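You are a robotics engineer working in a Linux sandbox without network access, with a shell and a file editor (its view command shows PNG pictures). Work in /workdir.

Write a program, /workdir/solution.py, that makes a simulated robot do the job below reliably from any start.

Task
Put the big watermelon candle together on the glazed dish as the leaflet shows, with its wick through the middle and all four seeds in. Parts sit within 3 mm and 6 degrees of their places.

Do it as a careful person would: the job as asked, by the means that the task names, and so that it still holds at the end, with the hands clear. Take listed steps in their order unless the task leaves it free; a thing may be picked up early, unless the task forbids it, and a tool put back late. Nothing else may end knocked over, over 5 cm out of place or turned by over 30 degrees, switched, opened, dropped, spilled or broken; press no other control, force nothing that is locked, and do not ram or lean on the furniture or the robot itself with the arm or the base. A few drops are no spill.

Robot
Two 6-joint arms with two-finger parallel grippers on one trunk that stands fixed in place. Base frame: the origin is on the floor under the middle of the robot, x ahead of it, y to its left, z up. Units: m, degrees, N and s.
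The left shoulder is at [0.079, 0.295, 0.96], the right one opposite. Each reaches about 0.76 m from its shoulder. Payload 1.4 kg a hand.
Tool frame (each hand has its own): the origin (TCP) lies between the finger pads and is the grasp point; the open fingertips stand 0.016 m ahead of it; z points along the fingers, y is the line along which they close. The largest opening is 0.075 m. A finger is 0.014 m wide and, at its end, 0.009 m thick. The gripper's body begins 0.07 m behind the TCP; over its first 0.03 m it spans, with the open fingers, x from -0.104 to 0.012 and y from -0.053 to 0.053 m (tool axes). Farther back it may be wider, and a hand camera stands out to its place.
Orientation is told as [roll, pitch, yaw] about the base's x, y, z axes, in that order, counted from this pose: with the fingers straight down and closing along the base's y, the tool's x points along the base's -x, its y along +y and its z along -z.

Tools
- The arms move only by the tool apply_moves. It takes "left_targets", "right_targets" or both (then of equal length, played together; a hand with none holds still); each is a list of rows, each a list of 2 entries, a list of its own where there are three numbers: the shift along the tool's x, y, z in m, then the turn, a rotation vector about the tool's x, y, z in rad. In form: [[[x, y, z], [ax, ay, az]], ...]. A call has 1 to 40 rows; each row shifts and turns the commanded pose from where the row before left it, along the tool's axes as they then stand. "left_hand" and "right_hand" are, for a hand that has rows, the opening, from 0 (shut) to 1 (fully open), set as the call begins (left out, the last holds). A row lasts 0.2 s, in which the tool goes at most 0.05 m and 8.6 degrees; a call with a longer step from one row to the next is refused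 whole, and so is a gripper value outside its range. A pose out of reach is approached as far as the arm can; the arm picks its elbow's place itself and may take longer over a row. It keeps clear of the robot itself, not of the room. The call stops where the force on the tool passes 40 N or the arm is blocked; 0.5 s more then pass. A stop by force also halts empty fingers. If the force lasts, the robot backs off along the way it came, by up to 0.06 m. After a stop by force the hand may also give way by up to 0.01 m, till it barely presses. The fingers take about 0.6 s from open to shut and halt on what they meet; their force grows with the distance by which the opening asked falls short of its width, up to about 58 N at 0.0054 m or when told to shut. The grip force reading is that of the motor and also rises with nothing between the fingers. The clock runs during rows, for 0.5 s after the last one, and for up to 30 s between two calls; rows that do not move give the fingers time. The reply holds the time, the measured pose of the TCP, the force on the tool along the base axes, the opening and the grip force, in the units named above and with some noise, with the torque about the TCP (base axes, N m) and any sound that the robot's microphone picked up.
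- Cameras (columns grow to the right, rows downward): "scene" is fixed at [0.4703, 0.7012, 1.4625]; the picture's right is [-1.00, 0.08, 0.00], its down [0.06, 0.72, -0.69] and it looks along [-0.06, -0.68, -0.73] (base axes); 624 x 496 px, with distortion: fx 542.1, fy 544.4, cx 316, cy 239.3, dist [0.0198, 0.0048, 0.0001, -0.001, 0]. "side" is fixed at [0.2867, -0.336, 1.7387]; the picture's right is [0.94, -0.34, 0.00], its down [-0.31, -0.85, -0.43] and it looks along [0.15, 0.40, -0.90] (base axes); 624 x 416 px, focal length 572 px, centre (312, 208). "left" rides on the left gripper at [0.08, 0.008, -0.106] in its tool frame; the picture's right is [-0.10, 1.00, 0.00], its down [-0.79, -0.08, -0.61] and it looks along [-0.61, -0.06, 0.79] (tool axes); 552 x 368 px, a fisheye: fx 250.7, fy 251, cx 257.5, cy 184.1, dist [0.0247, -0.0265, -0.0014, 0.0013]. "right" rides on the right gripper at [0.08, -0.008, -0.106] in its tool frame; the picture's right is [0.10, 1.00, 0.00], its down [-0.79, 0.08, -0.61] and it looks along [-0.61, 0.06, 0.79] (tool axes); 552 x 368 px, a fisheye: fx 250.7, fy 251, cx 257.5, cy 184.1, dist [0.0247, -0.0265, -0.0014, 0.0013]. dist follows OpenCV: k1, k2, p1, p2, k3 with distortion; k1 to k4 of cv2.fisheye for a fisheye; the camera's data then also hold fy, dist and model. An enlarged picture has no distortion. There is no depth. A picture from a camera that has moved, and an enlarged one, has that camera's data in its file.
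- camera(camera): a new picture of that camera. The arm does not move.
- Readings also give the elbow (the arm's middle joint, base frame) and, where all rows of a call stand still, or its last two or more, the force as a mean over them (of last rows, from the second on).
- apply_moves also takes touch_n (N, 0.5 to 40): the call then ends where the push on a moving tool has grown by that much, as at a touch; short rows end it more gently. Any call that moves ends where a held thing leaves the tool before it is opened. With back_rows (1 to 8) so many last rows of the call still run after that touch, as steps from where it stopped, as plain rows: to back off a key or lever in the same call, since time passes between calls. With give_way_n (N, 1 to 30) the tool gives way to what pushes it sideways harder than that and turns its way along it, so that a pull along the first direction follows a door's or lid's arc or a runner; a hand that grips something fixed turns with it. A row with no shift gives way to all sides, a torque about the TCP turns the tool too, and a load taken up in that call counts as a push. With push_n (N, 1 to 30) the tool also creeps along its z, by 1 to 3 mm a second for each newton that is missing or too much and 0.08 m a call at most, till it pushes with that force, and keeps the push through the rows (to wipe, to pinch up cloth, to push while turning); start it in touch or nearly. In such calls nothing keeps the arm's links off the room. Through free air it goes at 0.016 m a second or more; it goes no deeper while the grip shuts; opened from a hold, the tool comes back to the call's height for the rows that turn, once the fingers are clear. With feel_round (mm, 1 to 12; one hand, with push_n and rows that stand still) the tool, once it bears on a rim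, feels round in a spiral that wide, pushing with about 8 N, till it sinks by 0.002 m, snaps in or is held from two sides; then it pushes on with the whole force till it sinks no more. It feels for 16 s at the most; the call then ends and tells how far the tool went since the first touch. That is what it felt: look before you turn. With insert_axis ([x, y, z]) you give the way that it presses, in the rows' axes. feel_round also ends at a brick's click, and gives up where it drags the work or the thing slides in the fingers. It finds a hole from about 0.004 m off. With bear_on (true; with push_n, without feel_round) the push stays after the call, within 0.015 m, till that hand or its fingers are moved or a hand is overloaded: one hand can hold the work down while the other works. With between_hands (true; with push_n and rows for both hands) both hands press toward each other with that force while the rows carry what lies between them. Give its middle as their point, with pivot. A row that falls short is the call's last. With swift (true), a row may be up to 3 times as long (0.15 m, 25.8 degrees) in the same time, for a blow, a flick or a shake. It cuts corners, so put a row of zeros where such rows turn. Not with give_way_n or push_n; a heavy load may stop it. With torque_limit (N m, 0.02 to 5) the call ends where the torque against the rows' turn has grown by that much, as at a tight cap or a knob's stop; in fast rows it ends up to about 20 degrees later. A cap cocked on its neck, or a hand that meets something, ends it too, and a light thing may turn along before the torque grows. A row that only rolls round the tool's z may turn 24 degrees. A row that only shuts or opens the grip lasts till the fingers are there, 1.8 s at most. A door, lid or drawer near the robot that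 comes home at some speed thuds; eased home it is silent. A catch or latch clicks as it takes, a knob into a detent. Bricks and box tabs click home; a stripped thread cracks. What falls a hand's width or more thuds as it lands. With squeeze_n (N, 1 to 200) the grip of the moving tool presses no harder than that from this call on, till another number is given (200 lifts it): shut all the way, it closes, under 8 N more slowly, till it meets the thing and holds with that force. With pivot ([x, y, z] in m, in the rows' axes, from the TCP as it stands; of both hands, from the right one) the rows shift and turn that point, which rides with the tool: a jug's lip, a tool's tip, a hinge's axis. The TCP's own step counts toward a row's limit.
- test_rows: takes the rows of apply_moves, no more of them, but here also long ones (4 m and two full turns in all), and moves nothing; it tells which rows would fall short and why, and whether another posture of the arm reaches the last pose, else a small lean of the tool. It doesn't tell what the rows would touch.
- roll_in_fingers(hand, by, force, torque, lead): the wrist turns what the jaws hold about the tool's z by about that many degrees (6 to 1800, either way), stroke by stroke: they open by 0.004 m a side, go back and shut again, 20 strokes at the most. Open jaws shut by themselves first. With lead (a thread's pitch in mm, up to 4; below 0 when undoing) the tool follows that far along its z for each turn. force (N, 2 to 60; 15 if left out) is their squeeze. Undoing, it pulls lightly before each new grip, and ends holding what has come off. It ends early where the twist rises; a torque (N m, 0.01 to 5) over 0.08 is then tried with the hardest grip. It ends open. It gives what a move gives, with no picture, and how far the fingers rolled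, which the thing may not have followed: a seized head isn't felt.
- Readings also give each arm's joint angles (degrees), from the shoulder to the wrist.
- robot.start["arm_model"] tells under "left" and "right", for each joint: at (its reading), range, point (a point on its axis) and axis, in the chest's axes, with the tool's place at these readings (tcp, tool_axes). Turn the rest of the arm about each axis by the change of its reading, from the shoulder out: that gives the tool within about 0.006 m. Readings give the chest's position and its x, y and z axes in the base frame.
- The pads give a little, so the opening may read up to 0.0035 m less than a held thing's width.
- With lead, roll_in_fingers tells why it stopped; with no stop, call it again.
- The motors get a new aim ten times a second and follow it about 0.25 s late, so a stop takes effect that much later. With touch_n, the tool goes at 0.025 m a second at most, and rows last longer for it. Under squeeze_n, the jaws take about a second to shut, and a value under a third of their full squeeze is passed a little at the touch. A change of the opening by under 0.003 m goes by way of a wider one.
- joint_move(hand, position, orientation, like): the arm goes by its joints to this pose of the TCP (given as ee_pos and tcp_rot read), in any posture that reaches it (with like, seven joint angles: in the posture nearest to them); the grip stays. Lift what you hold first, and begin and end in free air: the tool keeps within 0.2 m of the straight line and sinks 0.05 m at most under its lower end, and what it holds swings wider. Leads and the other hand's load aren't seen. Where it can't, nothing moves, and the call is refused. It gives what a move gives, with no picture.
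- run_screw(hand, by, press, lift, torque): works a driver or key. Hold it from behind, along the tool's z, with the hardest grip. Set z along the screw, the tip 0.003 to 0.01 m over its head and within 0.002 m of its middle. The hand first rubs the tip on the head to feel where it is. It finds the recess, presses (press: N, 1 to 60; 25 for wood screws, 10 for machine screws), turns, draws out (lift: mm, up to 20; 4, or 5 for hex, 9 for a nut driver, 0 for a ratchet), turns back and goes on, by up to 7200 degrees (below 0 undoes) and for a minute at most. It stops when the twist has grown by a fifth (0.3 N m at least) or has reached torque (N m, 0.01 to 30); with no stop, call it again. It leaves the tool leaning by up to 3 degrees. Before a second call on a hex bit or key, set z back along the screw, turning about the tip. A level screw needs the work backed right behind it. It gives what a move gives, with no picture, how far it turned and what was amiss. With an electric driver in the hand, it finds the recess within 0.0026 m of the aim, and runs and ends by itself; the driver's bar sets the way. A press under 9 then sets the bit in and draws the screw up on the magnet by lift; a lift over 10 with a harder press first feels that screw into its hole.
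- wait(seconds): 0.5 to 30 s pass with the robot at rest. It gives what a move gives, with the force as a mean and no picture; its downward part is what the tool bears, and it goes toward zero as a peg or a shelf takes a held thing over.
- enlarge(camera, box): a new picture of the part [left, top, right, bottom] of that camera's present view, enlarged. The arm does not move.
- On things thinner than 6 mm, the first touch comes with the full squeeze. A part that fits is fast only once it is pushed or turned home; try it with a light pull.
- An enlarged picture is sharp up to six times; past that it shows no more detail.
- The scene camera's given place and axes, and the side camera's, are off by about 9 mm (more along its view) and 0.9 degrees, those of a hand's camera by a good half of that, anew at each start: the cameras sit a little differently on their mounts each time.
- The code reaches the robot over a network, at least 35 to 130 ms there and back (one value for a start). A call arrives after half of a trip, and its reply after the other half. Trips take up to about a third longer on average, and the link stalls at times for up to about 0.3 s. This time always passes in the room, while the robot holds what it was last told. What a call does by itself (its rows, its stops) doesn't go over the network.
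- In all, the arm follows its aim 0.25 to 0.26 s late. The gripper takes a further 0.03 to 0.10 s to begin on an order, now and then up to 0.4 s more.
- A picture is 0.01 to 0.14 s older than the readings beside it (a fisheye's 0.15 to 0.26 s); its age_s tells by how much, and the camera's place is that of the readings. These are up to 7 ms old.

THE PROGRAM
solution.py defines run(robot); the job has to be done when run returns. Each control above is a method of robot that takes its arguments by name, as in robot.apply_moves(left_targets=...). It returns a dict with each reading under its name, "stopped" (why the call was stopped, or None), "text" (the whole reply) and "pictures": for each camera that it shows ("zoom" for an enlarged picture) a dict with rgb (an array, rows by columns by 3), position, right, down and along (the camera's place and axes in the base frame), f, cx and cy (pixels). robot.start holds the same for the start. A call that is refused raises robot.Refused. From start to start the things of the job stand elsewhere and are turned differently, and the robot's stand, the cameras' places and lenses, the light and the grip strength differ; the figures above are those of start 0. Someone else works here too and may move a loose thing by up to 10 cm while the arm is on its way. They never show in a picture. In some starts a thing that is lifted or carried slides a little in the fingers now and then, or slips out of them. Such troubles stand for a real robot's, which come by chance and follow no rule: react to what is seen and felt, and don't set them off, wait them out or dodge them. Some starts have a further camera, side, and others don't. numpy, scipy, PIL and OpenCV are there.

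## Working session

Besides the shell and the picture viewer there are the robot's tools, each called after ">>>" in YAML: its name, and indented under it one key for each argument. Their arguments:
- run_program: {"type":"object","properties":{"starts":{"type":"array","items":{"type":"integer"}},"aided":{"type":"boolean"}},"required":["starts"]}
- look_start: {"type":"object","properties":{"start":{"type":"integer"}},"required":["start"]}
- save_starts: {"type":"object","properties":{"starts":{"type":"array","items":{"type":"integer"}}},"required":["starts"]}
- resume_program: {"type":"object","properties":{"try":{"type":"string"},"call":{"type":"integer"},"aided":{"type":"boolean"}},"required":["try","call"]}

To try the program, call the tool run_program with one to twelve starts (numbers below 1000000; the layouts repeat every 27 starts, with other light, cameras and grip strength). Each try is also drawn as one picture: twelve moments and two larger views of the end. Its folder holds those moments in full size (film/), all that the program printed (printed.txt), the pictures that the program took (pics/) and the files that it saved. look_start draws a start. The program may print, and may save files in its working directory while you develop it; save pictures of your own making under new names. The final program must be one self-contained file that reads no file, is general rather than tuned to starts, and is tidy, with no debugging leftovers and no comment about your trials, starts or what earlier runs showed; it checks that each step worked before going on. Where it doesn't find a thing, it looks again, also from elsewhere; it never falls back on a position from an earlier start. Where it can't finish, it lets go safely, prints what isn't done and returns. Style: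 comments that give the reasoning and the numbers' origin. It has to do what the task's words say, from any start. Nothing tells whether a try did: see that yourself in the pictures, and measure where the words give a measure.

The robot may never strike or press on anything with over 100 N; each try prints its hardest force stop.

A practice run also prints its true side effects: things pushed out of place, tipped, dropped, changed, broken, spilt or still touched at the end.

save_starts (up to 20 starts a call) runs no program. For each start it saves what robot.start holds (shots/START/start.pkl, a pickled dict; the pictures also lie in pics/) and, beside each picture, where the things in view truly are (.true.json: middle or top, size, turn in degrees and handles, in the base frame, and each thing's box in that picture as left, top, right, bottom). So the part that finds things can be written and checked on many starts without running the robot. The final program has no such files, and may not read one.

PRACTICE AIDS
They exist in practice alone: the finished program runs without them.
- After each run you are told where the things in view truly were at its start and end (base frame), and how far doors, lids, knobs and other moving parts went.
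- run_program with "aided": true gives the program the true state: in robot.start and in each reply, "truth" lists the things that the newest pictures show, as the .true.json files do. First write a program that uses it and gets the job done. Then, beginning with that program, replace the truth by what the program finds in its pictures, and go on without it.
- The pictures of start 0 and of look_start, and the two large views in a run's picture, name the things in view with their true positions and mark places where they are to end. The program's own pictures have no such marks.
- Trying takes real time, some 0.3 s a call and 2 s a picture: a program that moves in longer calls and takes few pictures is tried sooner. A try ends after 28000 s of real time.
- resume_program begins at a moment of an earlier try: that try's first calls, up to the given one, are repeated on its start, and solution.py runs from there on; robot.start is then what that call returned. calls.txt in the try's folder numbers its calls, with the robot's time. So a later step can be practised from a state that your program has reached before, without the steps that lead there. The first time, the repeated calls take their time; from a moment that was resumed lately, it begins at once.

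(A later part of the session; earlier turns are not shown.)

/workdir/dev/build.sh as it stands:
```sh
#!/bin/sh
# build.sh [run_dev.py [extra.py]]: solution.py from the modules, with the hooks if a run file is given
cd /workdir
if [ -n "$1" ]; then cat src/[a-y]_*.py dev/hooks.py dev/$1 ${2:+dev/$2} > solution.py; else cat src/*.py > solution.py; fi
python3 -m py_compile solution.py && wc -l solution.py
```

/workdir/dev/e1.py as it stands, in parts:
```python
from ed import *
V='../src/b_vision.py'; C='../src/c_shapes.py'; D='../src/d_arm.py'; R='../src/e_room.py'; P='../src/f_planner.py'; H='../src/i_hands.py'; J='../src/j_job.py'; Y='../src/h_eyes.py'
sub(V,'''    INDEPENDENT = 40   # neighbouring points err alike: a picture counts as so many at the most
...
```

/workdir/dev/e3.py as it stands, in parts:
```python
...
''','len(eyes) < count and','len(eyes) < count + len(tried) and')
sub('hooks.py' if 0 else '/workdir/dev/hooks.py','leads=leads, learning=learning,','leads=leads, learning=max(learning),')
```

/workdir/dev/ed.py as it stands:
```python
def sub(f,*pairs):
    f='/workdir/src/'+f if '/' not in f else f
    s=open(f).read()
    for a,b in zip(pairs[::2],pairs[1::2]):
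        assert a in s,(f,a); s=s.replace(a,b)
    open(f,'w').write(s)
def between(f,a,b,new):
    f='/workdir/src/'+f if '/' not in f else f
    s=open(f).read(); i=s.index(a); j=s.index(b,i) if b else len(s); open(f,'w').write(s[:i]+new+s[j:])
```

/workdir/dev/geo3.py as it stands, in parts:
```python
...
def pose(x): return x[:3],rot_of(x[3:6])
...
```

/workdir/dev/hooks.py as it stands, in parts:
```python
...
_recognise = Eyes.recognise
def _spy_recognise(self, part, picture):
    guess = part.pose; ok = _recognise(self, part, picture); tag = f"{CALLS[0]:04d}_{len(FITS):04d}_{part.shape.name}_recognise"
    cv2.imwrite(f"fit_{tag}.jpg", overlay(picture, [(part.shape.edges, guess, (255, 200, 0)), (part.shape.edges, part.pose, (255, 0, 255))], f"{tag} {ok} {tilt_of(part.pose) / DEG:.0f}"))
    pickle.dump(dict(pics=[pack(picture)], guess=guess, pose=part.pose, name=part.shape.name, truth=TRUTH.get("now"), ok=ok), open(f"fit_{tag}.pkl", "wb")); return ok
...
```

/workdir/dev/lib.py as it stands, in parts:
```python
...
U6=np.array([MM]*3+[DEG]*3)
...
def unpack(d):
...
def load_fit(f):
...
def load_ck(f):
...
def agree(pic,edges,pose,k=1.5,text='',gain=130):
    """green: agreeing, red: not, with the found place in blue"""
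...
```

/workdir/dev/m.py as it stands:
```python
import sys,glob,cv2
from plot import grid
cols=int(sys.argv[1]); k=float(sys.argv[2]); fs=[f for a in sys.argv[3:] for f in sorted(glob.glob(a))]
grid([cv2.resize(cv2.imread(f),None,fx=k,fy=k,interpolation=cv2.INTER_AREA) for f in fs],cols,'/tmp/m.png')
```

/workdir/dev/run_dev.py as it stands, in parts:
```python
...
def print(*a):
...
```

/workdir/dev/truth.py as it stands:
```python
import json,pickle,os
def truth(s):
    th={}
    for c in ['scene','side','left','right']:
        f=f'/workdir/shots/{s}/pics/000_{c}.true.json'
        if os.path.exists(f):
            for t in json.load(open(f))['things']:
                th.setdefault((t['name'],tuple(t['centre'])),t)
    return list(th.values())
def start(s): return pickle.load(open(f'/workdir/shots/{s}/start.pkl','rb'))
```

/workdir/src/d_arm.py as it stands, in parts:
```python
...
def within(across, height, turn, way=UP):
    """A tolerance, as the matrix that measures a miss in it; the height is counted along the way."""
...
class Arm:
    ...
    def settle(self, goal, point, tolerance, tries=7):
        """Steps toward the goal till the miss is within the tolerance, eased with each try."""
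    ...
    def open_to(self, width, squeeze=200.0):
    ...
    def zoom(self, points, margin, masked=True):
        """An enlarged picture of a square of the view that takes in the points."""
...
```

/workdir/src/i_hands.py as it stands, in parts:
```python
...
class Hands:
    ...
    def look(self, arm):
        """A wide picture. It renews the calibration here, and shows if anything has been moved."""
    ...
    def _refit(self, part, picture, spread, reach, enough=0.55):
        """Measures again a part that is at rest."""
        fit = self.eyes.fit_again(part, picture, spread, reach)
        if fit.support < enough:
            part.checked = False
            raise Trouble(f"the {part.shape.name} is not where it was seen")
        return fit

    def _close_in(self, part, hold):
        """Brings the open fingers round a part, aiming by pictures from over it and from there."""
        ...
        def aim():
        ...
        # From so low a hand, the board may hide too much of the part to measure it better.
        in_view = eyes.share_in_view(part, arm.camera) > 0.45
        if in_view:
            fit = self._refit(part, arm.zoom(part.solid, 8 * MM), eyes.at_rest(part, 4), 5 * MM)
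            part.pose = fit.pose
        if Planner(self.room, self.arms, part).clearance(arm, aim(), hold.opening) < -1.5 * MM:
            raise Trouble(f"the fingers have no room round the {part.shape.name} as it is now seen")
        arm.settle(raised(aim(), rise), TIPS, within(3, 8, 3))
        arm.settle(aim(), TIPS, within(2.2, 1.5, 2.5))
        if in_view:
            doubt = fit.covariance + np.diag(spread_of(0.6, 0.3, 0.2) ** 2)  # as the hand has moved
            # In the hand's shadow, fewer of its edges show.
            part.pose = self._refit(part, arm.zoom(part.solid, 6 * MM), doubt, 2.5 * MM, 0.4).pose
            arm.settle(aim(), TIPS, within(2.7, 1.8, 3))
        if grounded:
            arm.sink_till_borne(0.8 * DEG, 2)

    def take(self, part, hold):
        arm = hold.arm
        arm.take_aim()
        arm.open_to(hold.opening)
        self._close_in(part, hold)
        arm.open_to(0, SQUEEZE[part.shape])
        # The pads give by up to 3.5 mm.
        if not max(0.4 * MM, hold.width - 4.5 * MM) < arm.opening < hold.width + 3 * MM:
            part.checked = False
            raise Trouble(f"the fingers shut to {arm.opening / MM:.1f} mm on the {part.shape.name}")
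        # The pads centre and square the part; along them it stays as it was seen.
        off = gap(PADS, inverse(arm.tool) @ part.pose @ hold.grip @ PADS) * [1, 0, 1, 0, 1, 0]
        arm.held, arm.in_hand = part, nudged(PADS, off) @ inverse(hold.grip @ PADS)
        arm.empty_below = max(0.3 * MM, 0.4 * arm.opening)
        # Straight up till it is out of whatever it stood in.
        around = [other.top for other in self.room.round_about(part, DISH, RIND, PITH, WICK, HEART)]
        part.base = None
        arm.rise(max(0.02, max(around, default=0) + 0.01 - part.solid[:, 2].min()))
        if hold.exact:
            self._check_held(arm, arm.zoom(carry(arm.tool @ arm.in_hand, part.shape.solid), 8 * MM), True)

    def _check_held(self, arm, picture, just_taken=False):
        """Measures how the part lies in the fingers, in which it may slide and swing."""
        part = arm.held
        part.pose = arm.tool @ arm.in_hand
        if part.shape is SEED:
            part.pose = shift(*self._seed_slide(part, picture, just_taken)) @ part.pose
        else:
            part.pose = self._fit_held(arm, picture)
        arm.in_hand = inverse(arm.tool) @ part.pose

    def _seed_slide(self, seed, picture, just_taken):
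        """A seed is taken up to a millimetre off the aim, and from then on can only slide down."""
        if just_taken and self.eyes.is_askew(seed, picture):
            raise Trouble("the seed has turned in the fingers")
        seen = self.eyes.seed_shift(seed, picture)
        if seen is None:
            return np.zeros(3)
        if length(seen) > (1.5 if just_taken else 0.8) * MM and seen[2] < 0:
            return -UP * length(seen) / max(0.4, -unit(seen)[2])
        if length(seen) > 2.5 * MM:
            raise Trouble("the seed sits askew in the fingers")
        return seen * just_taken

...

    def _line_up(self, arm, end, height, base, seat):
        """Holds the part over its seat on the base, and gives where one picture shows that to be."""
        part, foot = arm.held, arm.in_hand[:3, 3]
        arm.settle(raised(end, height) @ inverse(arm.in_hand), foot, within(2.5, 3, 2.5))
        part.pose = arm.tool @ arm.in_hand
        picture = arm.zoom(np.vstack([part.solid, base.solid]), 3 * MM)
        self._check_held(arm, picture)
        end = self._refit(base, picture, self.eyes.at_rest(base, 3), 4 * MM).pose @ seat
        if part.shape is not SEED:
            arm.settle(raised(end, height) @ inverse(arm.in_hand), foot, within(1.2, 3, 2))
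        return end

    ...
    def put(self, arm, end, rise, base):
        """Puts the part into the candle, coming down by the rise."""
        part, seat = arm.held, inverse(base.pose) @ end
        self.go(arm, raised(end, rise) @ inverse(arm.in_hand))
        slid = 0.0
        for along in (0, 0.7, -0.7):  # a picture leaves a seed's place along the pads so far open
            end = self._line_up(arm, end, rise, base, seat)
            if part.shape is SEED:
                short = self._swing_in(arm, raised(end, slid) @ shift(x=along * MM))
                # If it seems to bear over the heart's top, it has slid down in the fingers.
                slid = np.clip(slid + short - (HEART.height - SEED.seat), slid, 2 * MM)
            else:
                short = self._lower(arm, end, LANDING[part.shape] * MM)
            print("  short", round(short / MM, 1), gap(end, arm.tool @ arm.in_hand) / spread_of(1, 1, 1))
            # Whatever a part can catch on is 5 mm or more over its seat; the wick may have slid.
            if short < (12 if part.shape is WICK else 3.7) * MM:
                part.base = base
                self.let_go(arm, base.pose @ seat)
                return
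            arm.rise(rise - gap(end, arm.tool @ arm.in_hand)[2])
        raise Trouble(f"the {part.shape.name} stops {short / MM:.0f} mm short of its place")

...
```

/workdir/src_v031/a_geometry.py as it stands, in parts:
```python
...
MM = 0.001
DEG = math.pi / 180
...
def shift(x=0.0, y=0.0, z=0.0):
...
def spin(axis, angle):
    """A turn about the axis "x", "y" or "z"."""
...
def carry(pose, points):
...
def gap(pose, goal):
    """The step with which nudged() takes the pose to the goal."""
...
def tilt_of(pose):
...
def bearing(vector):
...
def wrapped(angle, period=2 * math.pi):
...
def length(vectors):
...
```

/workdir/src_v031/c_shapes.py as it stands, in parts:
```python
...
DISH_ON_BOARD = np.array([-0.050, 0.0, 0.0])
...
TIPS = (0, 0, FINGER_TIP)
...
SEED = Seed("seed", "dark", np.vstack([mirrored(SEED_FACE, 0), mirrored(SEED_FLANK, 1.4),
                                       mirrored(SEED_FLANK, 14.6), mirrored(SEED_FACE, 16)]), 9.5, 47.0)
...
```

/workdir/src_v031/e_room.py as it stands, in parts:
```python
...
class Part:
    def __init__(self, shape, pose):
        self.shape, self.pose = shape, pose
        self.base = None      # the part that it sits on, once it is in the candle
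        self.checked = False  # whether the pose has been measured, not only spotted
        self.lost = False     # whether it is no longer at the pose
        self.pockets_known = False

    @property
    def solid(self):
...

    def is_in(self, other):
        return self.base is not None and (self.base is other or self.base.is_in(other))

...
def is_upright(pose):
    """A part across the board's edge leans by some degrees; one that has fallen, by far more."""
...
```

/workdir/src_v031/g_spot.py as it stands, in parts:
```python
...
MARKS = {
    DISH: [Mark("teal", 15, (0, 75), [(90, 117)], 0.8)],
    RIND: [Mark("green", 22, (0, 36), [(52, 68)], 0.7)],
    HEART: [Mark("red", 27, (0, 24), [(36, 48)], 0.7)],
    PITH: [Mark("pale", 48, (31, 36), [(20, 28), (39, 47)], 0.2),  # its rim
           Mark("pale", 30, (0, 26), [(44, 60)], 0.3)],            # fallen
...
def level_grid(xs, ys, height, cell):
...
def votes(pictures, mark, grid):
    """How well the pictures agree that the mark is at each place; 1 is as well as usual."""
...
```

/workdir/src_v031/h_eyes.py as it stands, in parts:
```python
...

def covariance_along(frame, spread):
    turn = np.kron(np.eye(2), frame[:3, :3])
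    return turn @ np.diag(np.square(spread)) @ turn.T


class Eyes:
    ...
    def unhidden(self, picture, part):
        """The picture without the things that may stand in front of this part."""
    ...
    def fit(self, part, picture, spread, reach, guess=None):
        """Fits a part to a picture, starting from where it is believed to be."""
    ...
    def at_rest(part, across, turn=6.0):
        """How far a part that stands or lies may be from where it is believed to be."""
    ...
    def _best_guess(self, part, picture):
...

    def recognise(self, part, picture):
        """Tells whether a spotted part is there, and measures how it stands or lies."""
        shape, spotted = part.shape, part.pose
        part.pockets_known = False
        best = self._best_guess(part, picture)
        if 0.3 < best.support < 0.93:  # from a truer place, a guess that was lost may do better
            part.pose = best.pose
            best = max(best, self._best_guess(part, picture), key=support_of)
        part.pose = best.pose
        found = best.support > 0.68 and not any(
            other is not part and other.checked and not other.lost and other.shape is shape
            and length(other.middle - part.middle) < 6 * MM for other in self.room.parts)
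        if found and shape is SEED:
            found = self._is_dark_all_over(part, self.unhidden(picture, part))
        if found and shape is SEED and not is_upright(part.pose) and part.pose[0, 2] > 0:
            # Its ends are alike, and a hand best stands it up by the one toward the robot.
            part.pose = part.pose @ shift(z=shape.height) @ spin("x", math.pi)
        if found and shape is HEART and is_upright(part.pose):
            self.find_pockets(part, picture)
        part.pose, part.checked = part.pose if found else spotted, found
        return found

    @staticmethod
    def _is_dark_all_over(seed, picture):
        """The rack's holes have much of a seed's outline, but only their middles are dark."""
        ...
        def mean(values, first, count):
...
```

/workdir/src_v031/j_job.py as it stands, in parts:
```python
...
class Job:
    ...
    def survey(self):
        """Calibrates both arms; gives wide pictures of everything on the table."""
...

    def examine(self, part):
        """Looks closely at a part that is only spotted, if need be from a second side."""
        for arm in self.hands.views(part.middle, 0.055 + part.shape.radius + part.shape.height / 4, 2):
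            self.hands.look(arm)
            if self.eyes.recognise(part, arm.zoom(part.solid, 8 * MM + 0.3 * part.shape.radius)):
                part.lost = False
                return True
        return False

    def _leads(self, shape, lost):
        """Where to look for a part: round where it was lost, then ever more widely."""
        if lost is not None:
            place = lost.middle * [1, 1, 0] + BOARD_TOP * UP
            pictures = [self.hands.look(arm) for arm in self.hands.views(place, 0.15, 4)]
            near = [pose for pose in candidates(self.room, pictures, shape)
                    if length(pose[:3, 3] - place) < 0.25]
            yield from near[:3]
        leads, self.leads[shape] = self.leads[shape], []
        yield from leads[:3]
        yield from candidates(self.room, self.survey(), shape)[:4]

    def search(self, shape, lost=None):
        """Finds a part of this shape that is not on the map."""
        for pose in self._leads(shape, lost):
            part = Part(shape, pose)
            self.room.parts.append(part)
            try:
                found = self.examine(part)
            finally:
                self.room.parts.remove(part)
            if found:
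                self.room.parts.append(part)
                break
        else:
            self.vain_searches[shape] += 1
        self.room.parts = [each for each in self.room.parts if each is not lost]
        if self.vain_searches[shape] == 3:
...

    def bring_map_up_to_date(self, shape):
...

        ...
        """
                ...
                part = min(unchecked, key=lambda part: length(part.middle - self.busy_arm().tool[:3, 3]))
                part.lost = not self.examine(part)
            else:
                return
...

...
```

View /tmp/m.png

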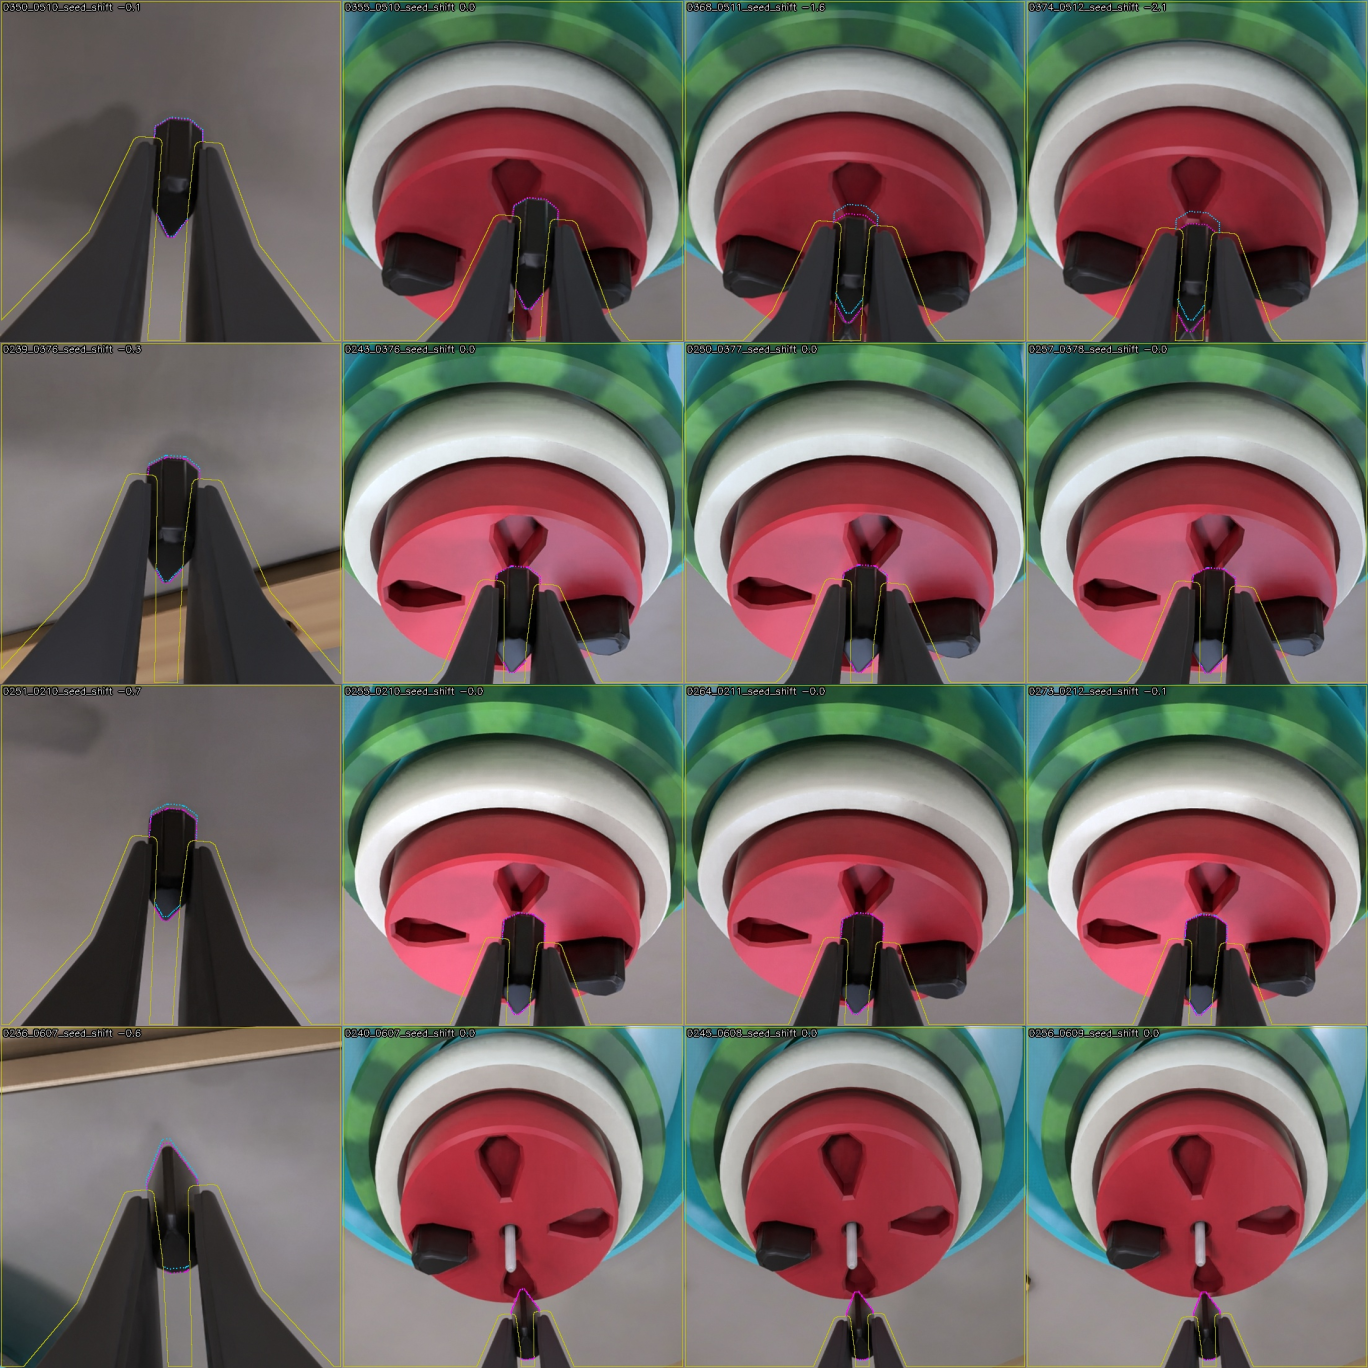

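```bash
cd /workdir; cat > /tmp/e.py <<'EOF'
import sys; sys.path.insert(0,'/workdir/dev')
from ed import *
sub('i_hands.py',
"def _check_held(self, arm, picture, just_taken=False):", "def _check_held(self, arm, picture, jolted):",
"self._seed_slide(part, picture, just_taken)", "self._seed_slide(part, picture, jolted)",
'''    def _seed_slide(self, seed, picture, just_taken):
        """A seed is taken up to a millimetre off the aim, and from then on can only slide down."""
        if just_taken and''', '''    def _seed_slide(self, seed, picture, jolted):
        """The grip or a touch may shift a seed by a millimetre; otherwise it can only slide down."""
        if jolted and''',
"(1.5 if just_taken else 0.8)", "(1.5 if jolted else 0.8)", "seen * just_taken", "seen * jolted",
"def _line_up(self, arm, end, height, base, seat):", "def _line_up(self, arm, end, height, base, seat, jolted):",
"        self._check_held(arm, picture)\n", "        self._check_held(arm, picture, jolted)\n",
"self._line_up(arm, end, rise, base, seat)", "self._line_up(arm, end, rise, base, seat, jolted=along != 0)",
'''        if fit.support < enough:
            part.checked = False
''', '''        if fit.support < enough:
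''',
'''        end = self._refit(base, picture''', '''        end = self._refit(base, picture''',
'''        arm.open_to(hold.opening)
        self._close_in(part, hold)
''', '''        arm.open_to(hold.opening)
        part.checked = False  # should the grip fail, it is looked at anew
        self._close_in(part, hold)
''',
'''hold.width + 3 * MM:
            part.checked = False
''', '''hold.width + 3 * MM:
''',
'''        arm.settle(aim(), TIPS, within(2.2, 1.5, 2.5))
''', '''        arm.settle(aim(), TIPS, within(2.2, 3 if grounded else 1.5, 2.5))
''',
"arm.settle(aim(), TIPS, within(2.7, 1.8, 3))", "arm.settle(aim(), TIPS, within(2.7, 3 if grounded else 1.8, 3))")
sub('e_room.py', "        self.pockets_known = False\n", "        self.pockets_known = False\n        self.seen_from = []   # the camera's pose when it was last recognised\n")
sub('h_eyes.py',
'''        """Tells whether a spotted part is there, and measures how it stands or lies."""
''', '''        """Measures how a spotted part stands or lies. Gives the fit's support, or 0 if it is not there."""
''',
'''            best = max(best, self._best_guess(part, picture), key=support_of)
        part.pose = best.pose
''', '''            best = max(best, self._best_guess(part, picture), key=support_of)
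        if shape is SEED and best.support < 0.9:  # it may be farther off than a fit reaches
            part.pose = shift(*self._darkest_near(part, spotted, picture)) @ spotted
            best = max(best, self._best_guess(part, picture), key=support_of)
        part.pose = best.pose
''',
'''        return found

    @staticmethod
    def _is_dark''', '''        return found * best.support

    def _darkest_near(self, seed, pose, picture):
        """The level shift from a seed's pose to where the picture looks most like one."""
        shifts = level_grid((-0.03, 0.03), (-0.03, 0.03), 0, 1 * MM)
        score = votes([self.unhidden(picture, seed)], MARKS[SEED][0], shifts + carry(pose, SEED.middle))
        return shifts.reshape(-1, 3)[(score - 10 * length(shifts)).argmax()]

    @staticmethod
    def _is_dark''')
between('j_job.py', "    def examine(self, part):", "    def _leads(", '''    def examine(self, part):
        """Looks closely at a part from side after side, till its pose is sure; tells if it is there.

        A seed is so small and glossy that a wrong pose can fit one picture nearly as well as the
        right one. It takes a very good fit, or two that agree.
        """
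        shape, found = part.shape, []
        views = self.hands.views(part.middle, 0.055 + shape.radius + shape.height / 4, 3, *part.seen_from)
        for view, arm in enumerate(views):
            self.hands.look(arm)
            support = self.eyes.recognise(part, arm.zoom(part.solid, 8 * MM + 0.3 * shape.radius))
            if support:
                support += any(part.agrees_with(pose) for _, pose, _ in found)
                found.append((support, part.pose, [arm.camera]))
            if support > 0.9 * (shape is SEED) or view and not found:
                break
        part.checked, part.lost = bool(found), not found
        if found:
            _, part.pose, part.seen_from = max(found, key=lambda each: each[0])
        return part.checked

''')
sub('j_job.py', "                part.lost = not self.examine(part)\n", "                self.examine(part)\n")
sub('e_room.py', '''    def is_in(self, other):''', '''    def agrees_with(self, pose):
        """Whether its outline would be the same at the pose, up to the cameras' errors."""
        here, there = self.solid, carry(pose, self.shape.solid)
        step = there.mean(0) - here.mean(0)
        return (length(step) < 5 * MM
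                and length(here[:, None] + step - there).min(1).max() < 0.3 * self.shape.radius)

    def is_in(self, other):''')
EOF
python3 /tmp/e.py; grep -n "checked" src/i_hands.py src/f_planner.py
```

```text
src/i_hands.py:93:        part.checked = False  # should the grip fail, it is looked at anew
src/i_hands.py:273:        part.pose, part.checked = pose, False
src/f_planner.py:238:            self.part.checked = False  # perhaps it lies otherwise than it seemed to
```

```bash
cd /workdir; python3 - <<'EOF'
import sys; sys.path.insert(0,'/workdir/dev')
from ed import *
sub('i_hands.py','''        if fit.support < enough:
''','''        if fit.support < enough:
            part.checked = False
''')
EOF
cd dev; cat > rs2.py <<'EOF'
from lib import *
import os,time
half=int(sys.argv[1]); n=0; cases=[]
for R in sorted(glob.glob('/workdir/runs/03[1-9]*')):
    if not os.path.exists(R+'/survey.pkl'): continue
    S=pickle.load(open(R+'/survey.pkl','rb'))
    d=S['board']+DISH_ON_BOARD-[t['centre'] for t in S['truth'] if 'dish' in t['name']][0]; d[2]=0
    cks=sorted(glob.glob(R+'/ck_*.pkl'))
    for f in sorted(glob.glob(R+'/fit_*seed_recognise.pkl')): cases.append((R,d,cks,f))
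res=[]
for R,d,cks,f in cases[half::2]:
    F=pickle.load(open(f,'rb')); call=os.path.basename(f)[4:8]
    T=[t for t in F['truth'] or [] if 'seed' in t['name']]
    if not T: continue
    mid=carry(F['guess'],SEED.middle); t=min(T,key=lambda t:length(np.array(t['centre'])+d-mid))
    there=length(np.array(t['centre'])+d-mid)<0.03
    ck=[c for c in cks if os.path.basename(c)[3:7]<=call][-1]
    room=load_ck(ck)[0].room
    room.parts=[p for p in room.parts if p.shape is not SEED or p.base or length(p.middle-mid)>0.025]
    out=[]
    for off in ([0,0,0],[0.009*math.cos(len(res)),0.009*math.sin(len(res)),0]):
        part=Part(SEED,shift(*off)@F['guess']); room.parts.append(part); t0=time.time()
        s=Eyes(room).recognise(part,unpack(F['pics'][0])); room.parts.remove(part)
        e=(np.array(t['centre'])+d-part.middle)/MM
        up=is_upright(part.pose); tup=t['tilt']<20 or t['tilt']>160
        yaw=wrapped(bearing(part.pose[:,0])/DEG-t['yaw']-180,360) if up and tup else 0
        bad=(up!=tup) or abs(yaw)>12 or length(e)>6
        out.append(('none' if not s else 'BAD' if bad else 'ok',round(s,2),round(time.time()-t0,1)))
    res.append((there,out[0][0],out[1][0]))
    if (out[0][0],out[1][0])!=(('ok','ok') if there else ('none','none')): print(os.path.basename(R),call,there,F['ok'],out)
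print(collections.Counter(res))
EOF
export OMP_NUM_THREADS=1; python3 rs2.py 0 > /tmp/a0 2>&1 & python3 rs2.py 1 > /tmp/a1 2>&1; wait; cat /tmp/a0 /tmp/a1
```

```text
031_start10 0227 True False [('none', 0.0, 0.5), ('none', 0.0, 0.7)]
031_start10 0252 True True [('BAD', np.float64(0.88), 6.2), ('BAD', np.float64(0.88), 2.5)]
031_start10 0437 True True [('BAD', np.float64(0.89), 2.5), ('BAD', np.float64(0.89), 5.9)]
031_start10 0468 True False [('BAD', np.float64(1.0), 2.9), ('BAD', np.float64(1.0), 2.9)]
031_start11 0217 True True [('ok', np.float64(0.71), 6.0), ('none', np.float64(0.0), 12.2)]
031_start13 0175 True False [('BAD', np.float64(0.69), 6.5), ('BAD', np.float64(0.71), 7.1)]
032_start41 0212 True True [('BAD', np.float64(0.7), 9.4), ('ok', np.float64(0.76), 11.4)]
Counter({(np.True_, 'ok', 'ok'): 57, (np.True_, 'BAD', 'BAD'): 4, (np.True_, 'none', 'none'): 1, (np.True_, 'ok', 'none'): 1, (np.False_, 'none', 'none'): 1, (np.True_, 'BAD', 'ok'): 1})
031_start10 0422 True True [('BAD', np.float64(0.88), 2.5), ('ok', np.float64(0.96), 9.2)]
031_start10 0481 True True [('BAD', np.float64(0.82), 12.1), ('BAD', np.float64(0.82), 12.1)]
031_start16 0182 True True [('ok', np.float64(0.68), 6.6), ('none', np.float64(0.0), 6.5)]
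031_start16 0188 True False [('none', np.float64(0.0), 12.8), ('BAD', np.float64(0.84), 12.6)]
031_start8 0285 True True [('BAD', np.float64(0.73), 7.1), ('BAD', np.float64(0.72), 7.0)]
032_start38 0180 True True [('BAD', np.float64(0.69), 13.1), ('BAD', np.float64(0.68), 18.3)]
032_start50 0208 True False [('none', np.float64(0.0), 6.8), ('none', np.float64(0.0), 7.2)]
Counter({(np.True_, 'ok', 'ok'): 57, (np.True_, 'BAD', 'BAD'): 3, (np.True_, 'BAD', 'ok'): 1, (np.True_, 'ok', 'none'): 1, (np.True_, 'none', 'BAD'): 1, (np.False_, 'none', 'none'): 1, (np.True_, 'none', 'none'): 1})
```

```bash
cd /workdir/runs; python3 ../dev/m.py 4 0.55 '031_start10/fit_0252*seed_recognise.jpg' '031_start10/fit_0468*seed_recognise.jpg' '031_start10/fit_0481*seed_recognise.jpg' '031_start13/fit_0175*seed_recognise.jpg' '031_start8/fit_0285*seed_recognise.jpg' '031_start16/fit_018[28]*seed_recognise.jpg' '032_start41/fit_0212*seed_recognise.jpg' '032_start50/fit_0208*seed_recognise.jpg' '031_start11/fit_0217*seed_recognise.jpg' '031_start10/fit_0227*seed_recognise.jpg'
```

```text
(no output)
```

View /tmp/m.png

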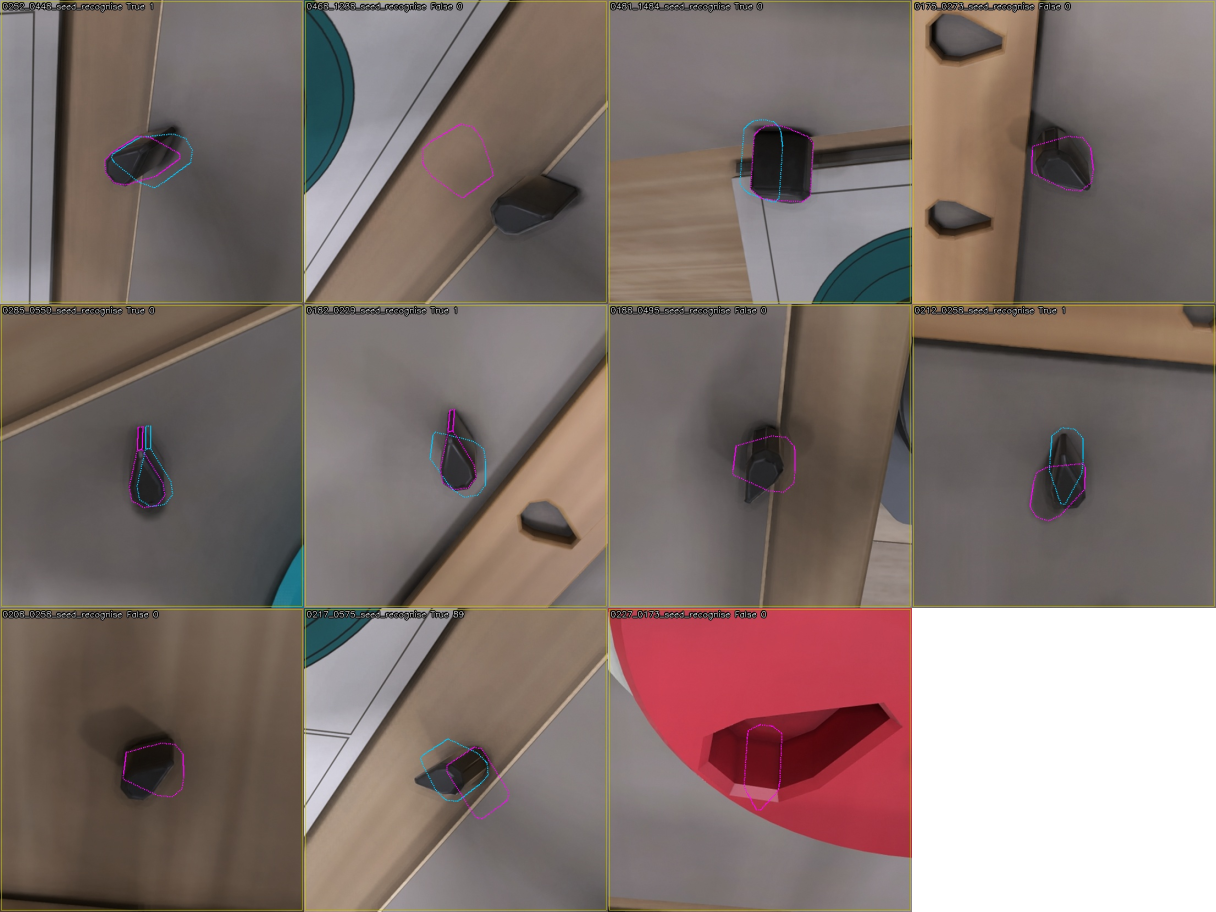

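```bash
cd /workdir/dev; cat > /tmp/t2.py <<'EOF'
import sys; sys.path.insert(0,'/workdir/dev')
from lib import *
import os
ims=[]
for R,call in (('031_start10','0468'),('031_start10','0252'),('032_start50','0208'),('031_start16','0188'),('031_start13','0175'),('032_start38','0180')):
    R='/workdir/runs/'+R
    S=pickle.load(open(R+'/survey.pkl','rb'))
    d=S['board']+DISH_ON_BOARD-[t['centre'] for t in S['truth'] if 'dish' in t['name']][0]; d[2]=0
    F=load_fit(glob.glob(R+f'/fit_{call}*seed_recognise.pkl')[0]); pic=F['pics'][0]
    T=[t for t in F['truth'] if 'seed' in t['name']]
    mid=carry(F['guess'],SEED.middle); t=min(T,key=lambda t:length(np.array(t['centre'])+d-mid))
    ck=[c for c in sorted(glob.glob(R+'/ck_*.pkl')) if os.path.basename(c)[3:7]<=call][-1]
    room=load_ck(ck)[0].room
    room.parts=[p for p in room.parts if p.shape is not SEED or p.base or length(p.middle-mid)>0.025]
    part=Part(SEED,F['guess']); room.parts.append(part); E=Eyes(room)
    s=E.recognise(part,pic)
    print(call,s,(part.middle-np.array(t['centre'])-d)/MM,bearing(part.pose[:,0])/DEG,t['yaw']+180,tilt_of(part.pose)/DEG,t['centre'])
    ims.append(agree(pic,SEED.edges,part.pose,1,f'{call} {s:.2f}')[150:400,150:400])
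    part.pose=shift(*np.array(t['centre'])+d-[0,0,.008])@spin('z',(t['yaw']+180)*DEG)
    f=E.fit(part,pic,E.at_rest(part,3,3),3*MM); print('   true fit',f.support,gap(part.pose,f.pose)/U6)
    ims.append(agree(pic,SEED.edges,f.pose,1,f'true {f.support:.2f}')[150:400,150:400])
ims=[cv2.resize(i,(330,330)) for i in ims]
cv2.imwrite('/tmp/m.png',np.vstack([np.hstack(ims[k:k+4]) for k in (0,4,8)]))
EOF
OMP_NUM_THREADS=1 python3 /tmp/t2.py
```

```text
0468 1.0 [-1.79  2.5  -0.02] -175.99248214146604 230.0 0.3467707720509959 [0.686, -0.225, 0.747]
   true fit 0.9069767441860465 [-0.68 -0.35  0.04 -0.42 -0.21  0.79]
0252 0.875 [ 3.25  7.1  -8.98] -168.6097024721108 230.0 0.4786922414733904 [0.686, -0.225, 0.747]
   true fit 0.6434108527131783 [-1.09  0.14  0.04 -0.55 -0.32 -1.2 ]
0208 0.0 [-0.4  1.8  0. ] 0.0 221.0 0.0 [0.414, -0.317, 0.738]
   true fit 0.624 [ 0.6   0.48  0.11 -0.7  -0.43  3.92]
0188 0.0 [ 0.  -0.4  0. ] 0.0 69.0 0.0 [0.284, -0.184, 0.747]
   true fit 0.672 [ 0.82  0.69 -0.01 -0.   -0.05  0.48]
0175 0.689922480620155 [ 6.68 -7.97 -0.01] -73.68717088225415 152.0 0.4313382512503472 [0.31, -0.23, 0.747]
   true fit 0.384 [ 1.79 -1.33  0.03 -0.25  1.26  5.05]
0180 0.6881159420289855 [-8.47 -1.65 -0.74] -8.422019747103409 50.0 89.73660604311058 [0.6, -0.084, 0.738]
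   true fit 0.6356589147286822 [-1.1   0.59  0.03 -0.66  0.3   2.16]
```

View /tmp/m.png

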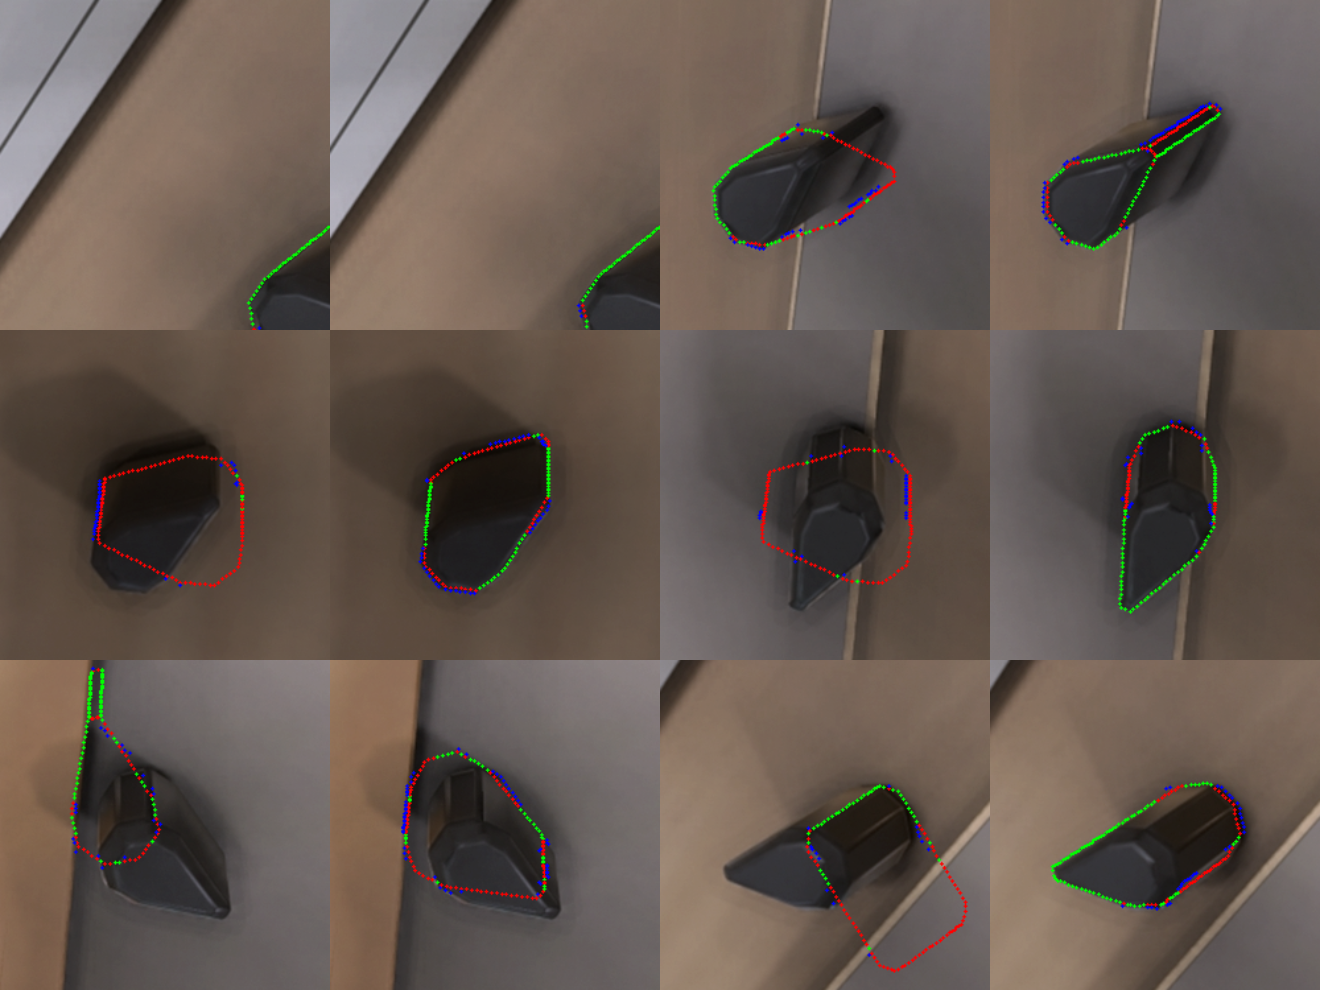

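```bash
cd /workdir; cat > /tmp/e.py <<'EOF'
import sys; sys.path.insert(0,'/workdir/dev')
from ed import *
sub('h_eyes.py', '''        found = best.support > 0.68 and not any(''', '''        found = best.support > enough and not any(''',
"def recognise(self, part, picture):", "def recognise(self, part, picture, enough=RECOGNISED):",
"def covariance_along(frame, spread):", "RECOGNISED = 0.68  # a support that a model seldom gets from anything but its part\n\n\ndef covariance_along(frame, spread):",
"        if shape is SEED and best.support < 0.9:  # it may", "        if shape is SEED and best.support < 0.8:  # it may")
between('j_job.py', "    def examine(self, part):", "    def _leads(", '''    def examine(self, part):
        """Looks closely at a part from side after side, till its pose is sure; tells if it is there.

        A seed is so small and glossy that a wrong pose can fit one picture as well as the right
        one, and the right one only poorly. So what counts most for it is that two pictures agree.
        """
        shape, found = part.shape, []
        enough, sure = (0.55, 1.0) if shape is SEED else (RECOGNISED, RECOGNISED)
        views = self.hands.views(part.middle, 0.055 + shape.radius + shape.height / 4, 4, *part.seen_from)
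        for view, arm in enumerate(views):
            self.hands.look(arm)
            score = self.eyes.recognise(part, arm.zoom(part.solid, 8 * MM + 0.3 * shape.radius), enough)
            if score:
                score += any(part.agrees_with(pose) for _, pose, _ in found)
                found.append((score, part.pose, [arm.camera]))
            if score > sure or view and not found:
                break
        score, part.pose, part.seen_from = max(found + [(0, part.pose, [])], key=lambda each: each[0])
        part.checked = score > RECOGNISED
        part.lost = not part.checked
        return part.checked

''')
sub('/workdir/dev/hooks.py', "def _spy_recognise(self, part, picture):\n    guess = part.pose; ok = _recognise(self, part, picture);", "def _spy_recognise(self, part, picture, *a):\n    guess = part.pose; ok = _recognise(self, part, picture, *a);", "{ok} {tilt_of", "{ok:.2f} {tilt_of")
EOF
python3 /tmp/e.py; sh dev/build.sh run_dev.py; cat dev/run_askew.py; grep -n "fit_0180\|^1[67][0-9] \|^180" runs/032_start38/calls.txt | head -5; head -3 runs/032_start38/calls.txt
```

```text
2733 solution.py
import os
RESUME = "/workdir/runs/028_start2/ck_0207.pkl"
_close_in = Hands._close_in
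TURNS = [21, -21, 0, -21, 21, 0, 21, -21, 0, 14, -14, 0]
def _askew(self, part, hold):
    _close_in(self, part, hold)
    if part.shape is SEED and hold.exact and part.pose[2, 3] < .75:
        a = TURNS.pop(0) if TURNS else 0
        if a:
            part.pose = part.pose @ shift(*SEED.FLATS) @ spin("z", a * DEG) @ shift(*-SEED.FLATS)
            hold.arm.settle(part.pose @ hold.grip, TIPS, within(1.5, 1.8, 2))
        print("turn", a, "tip" if (hold.arm.camera[:3, 3] - part.middle) @ part.pose[:3, 0] > 0 else "back")
Hands._close_in = _askew
160:160 363.0 s apply_moves
161:161 364.4 s apply_moves
162:162 367.5 s apply_moves
163:163 367.6 s enlarge
164:164 369.6 s apply_moves
1 0.8 s joint_move
2 2.0 s apply_moves
3 5.8 s apply_moves
```

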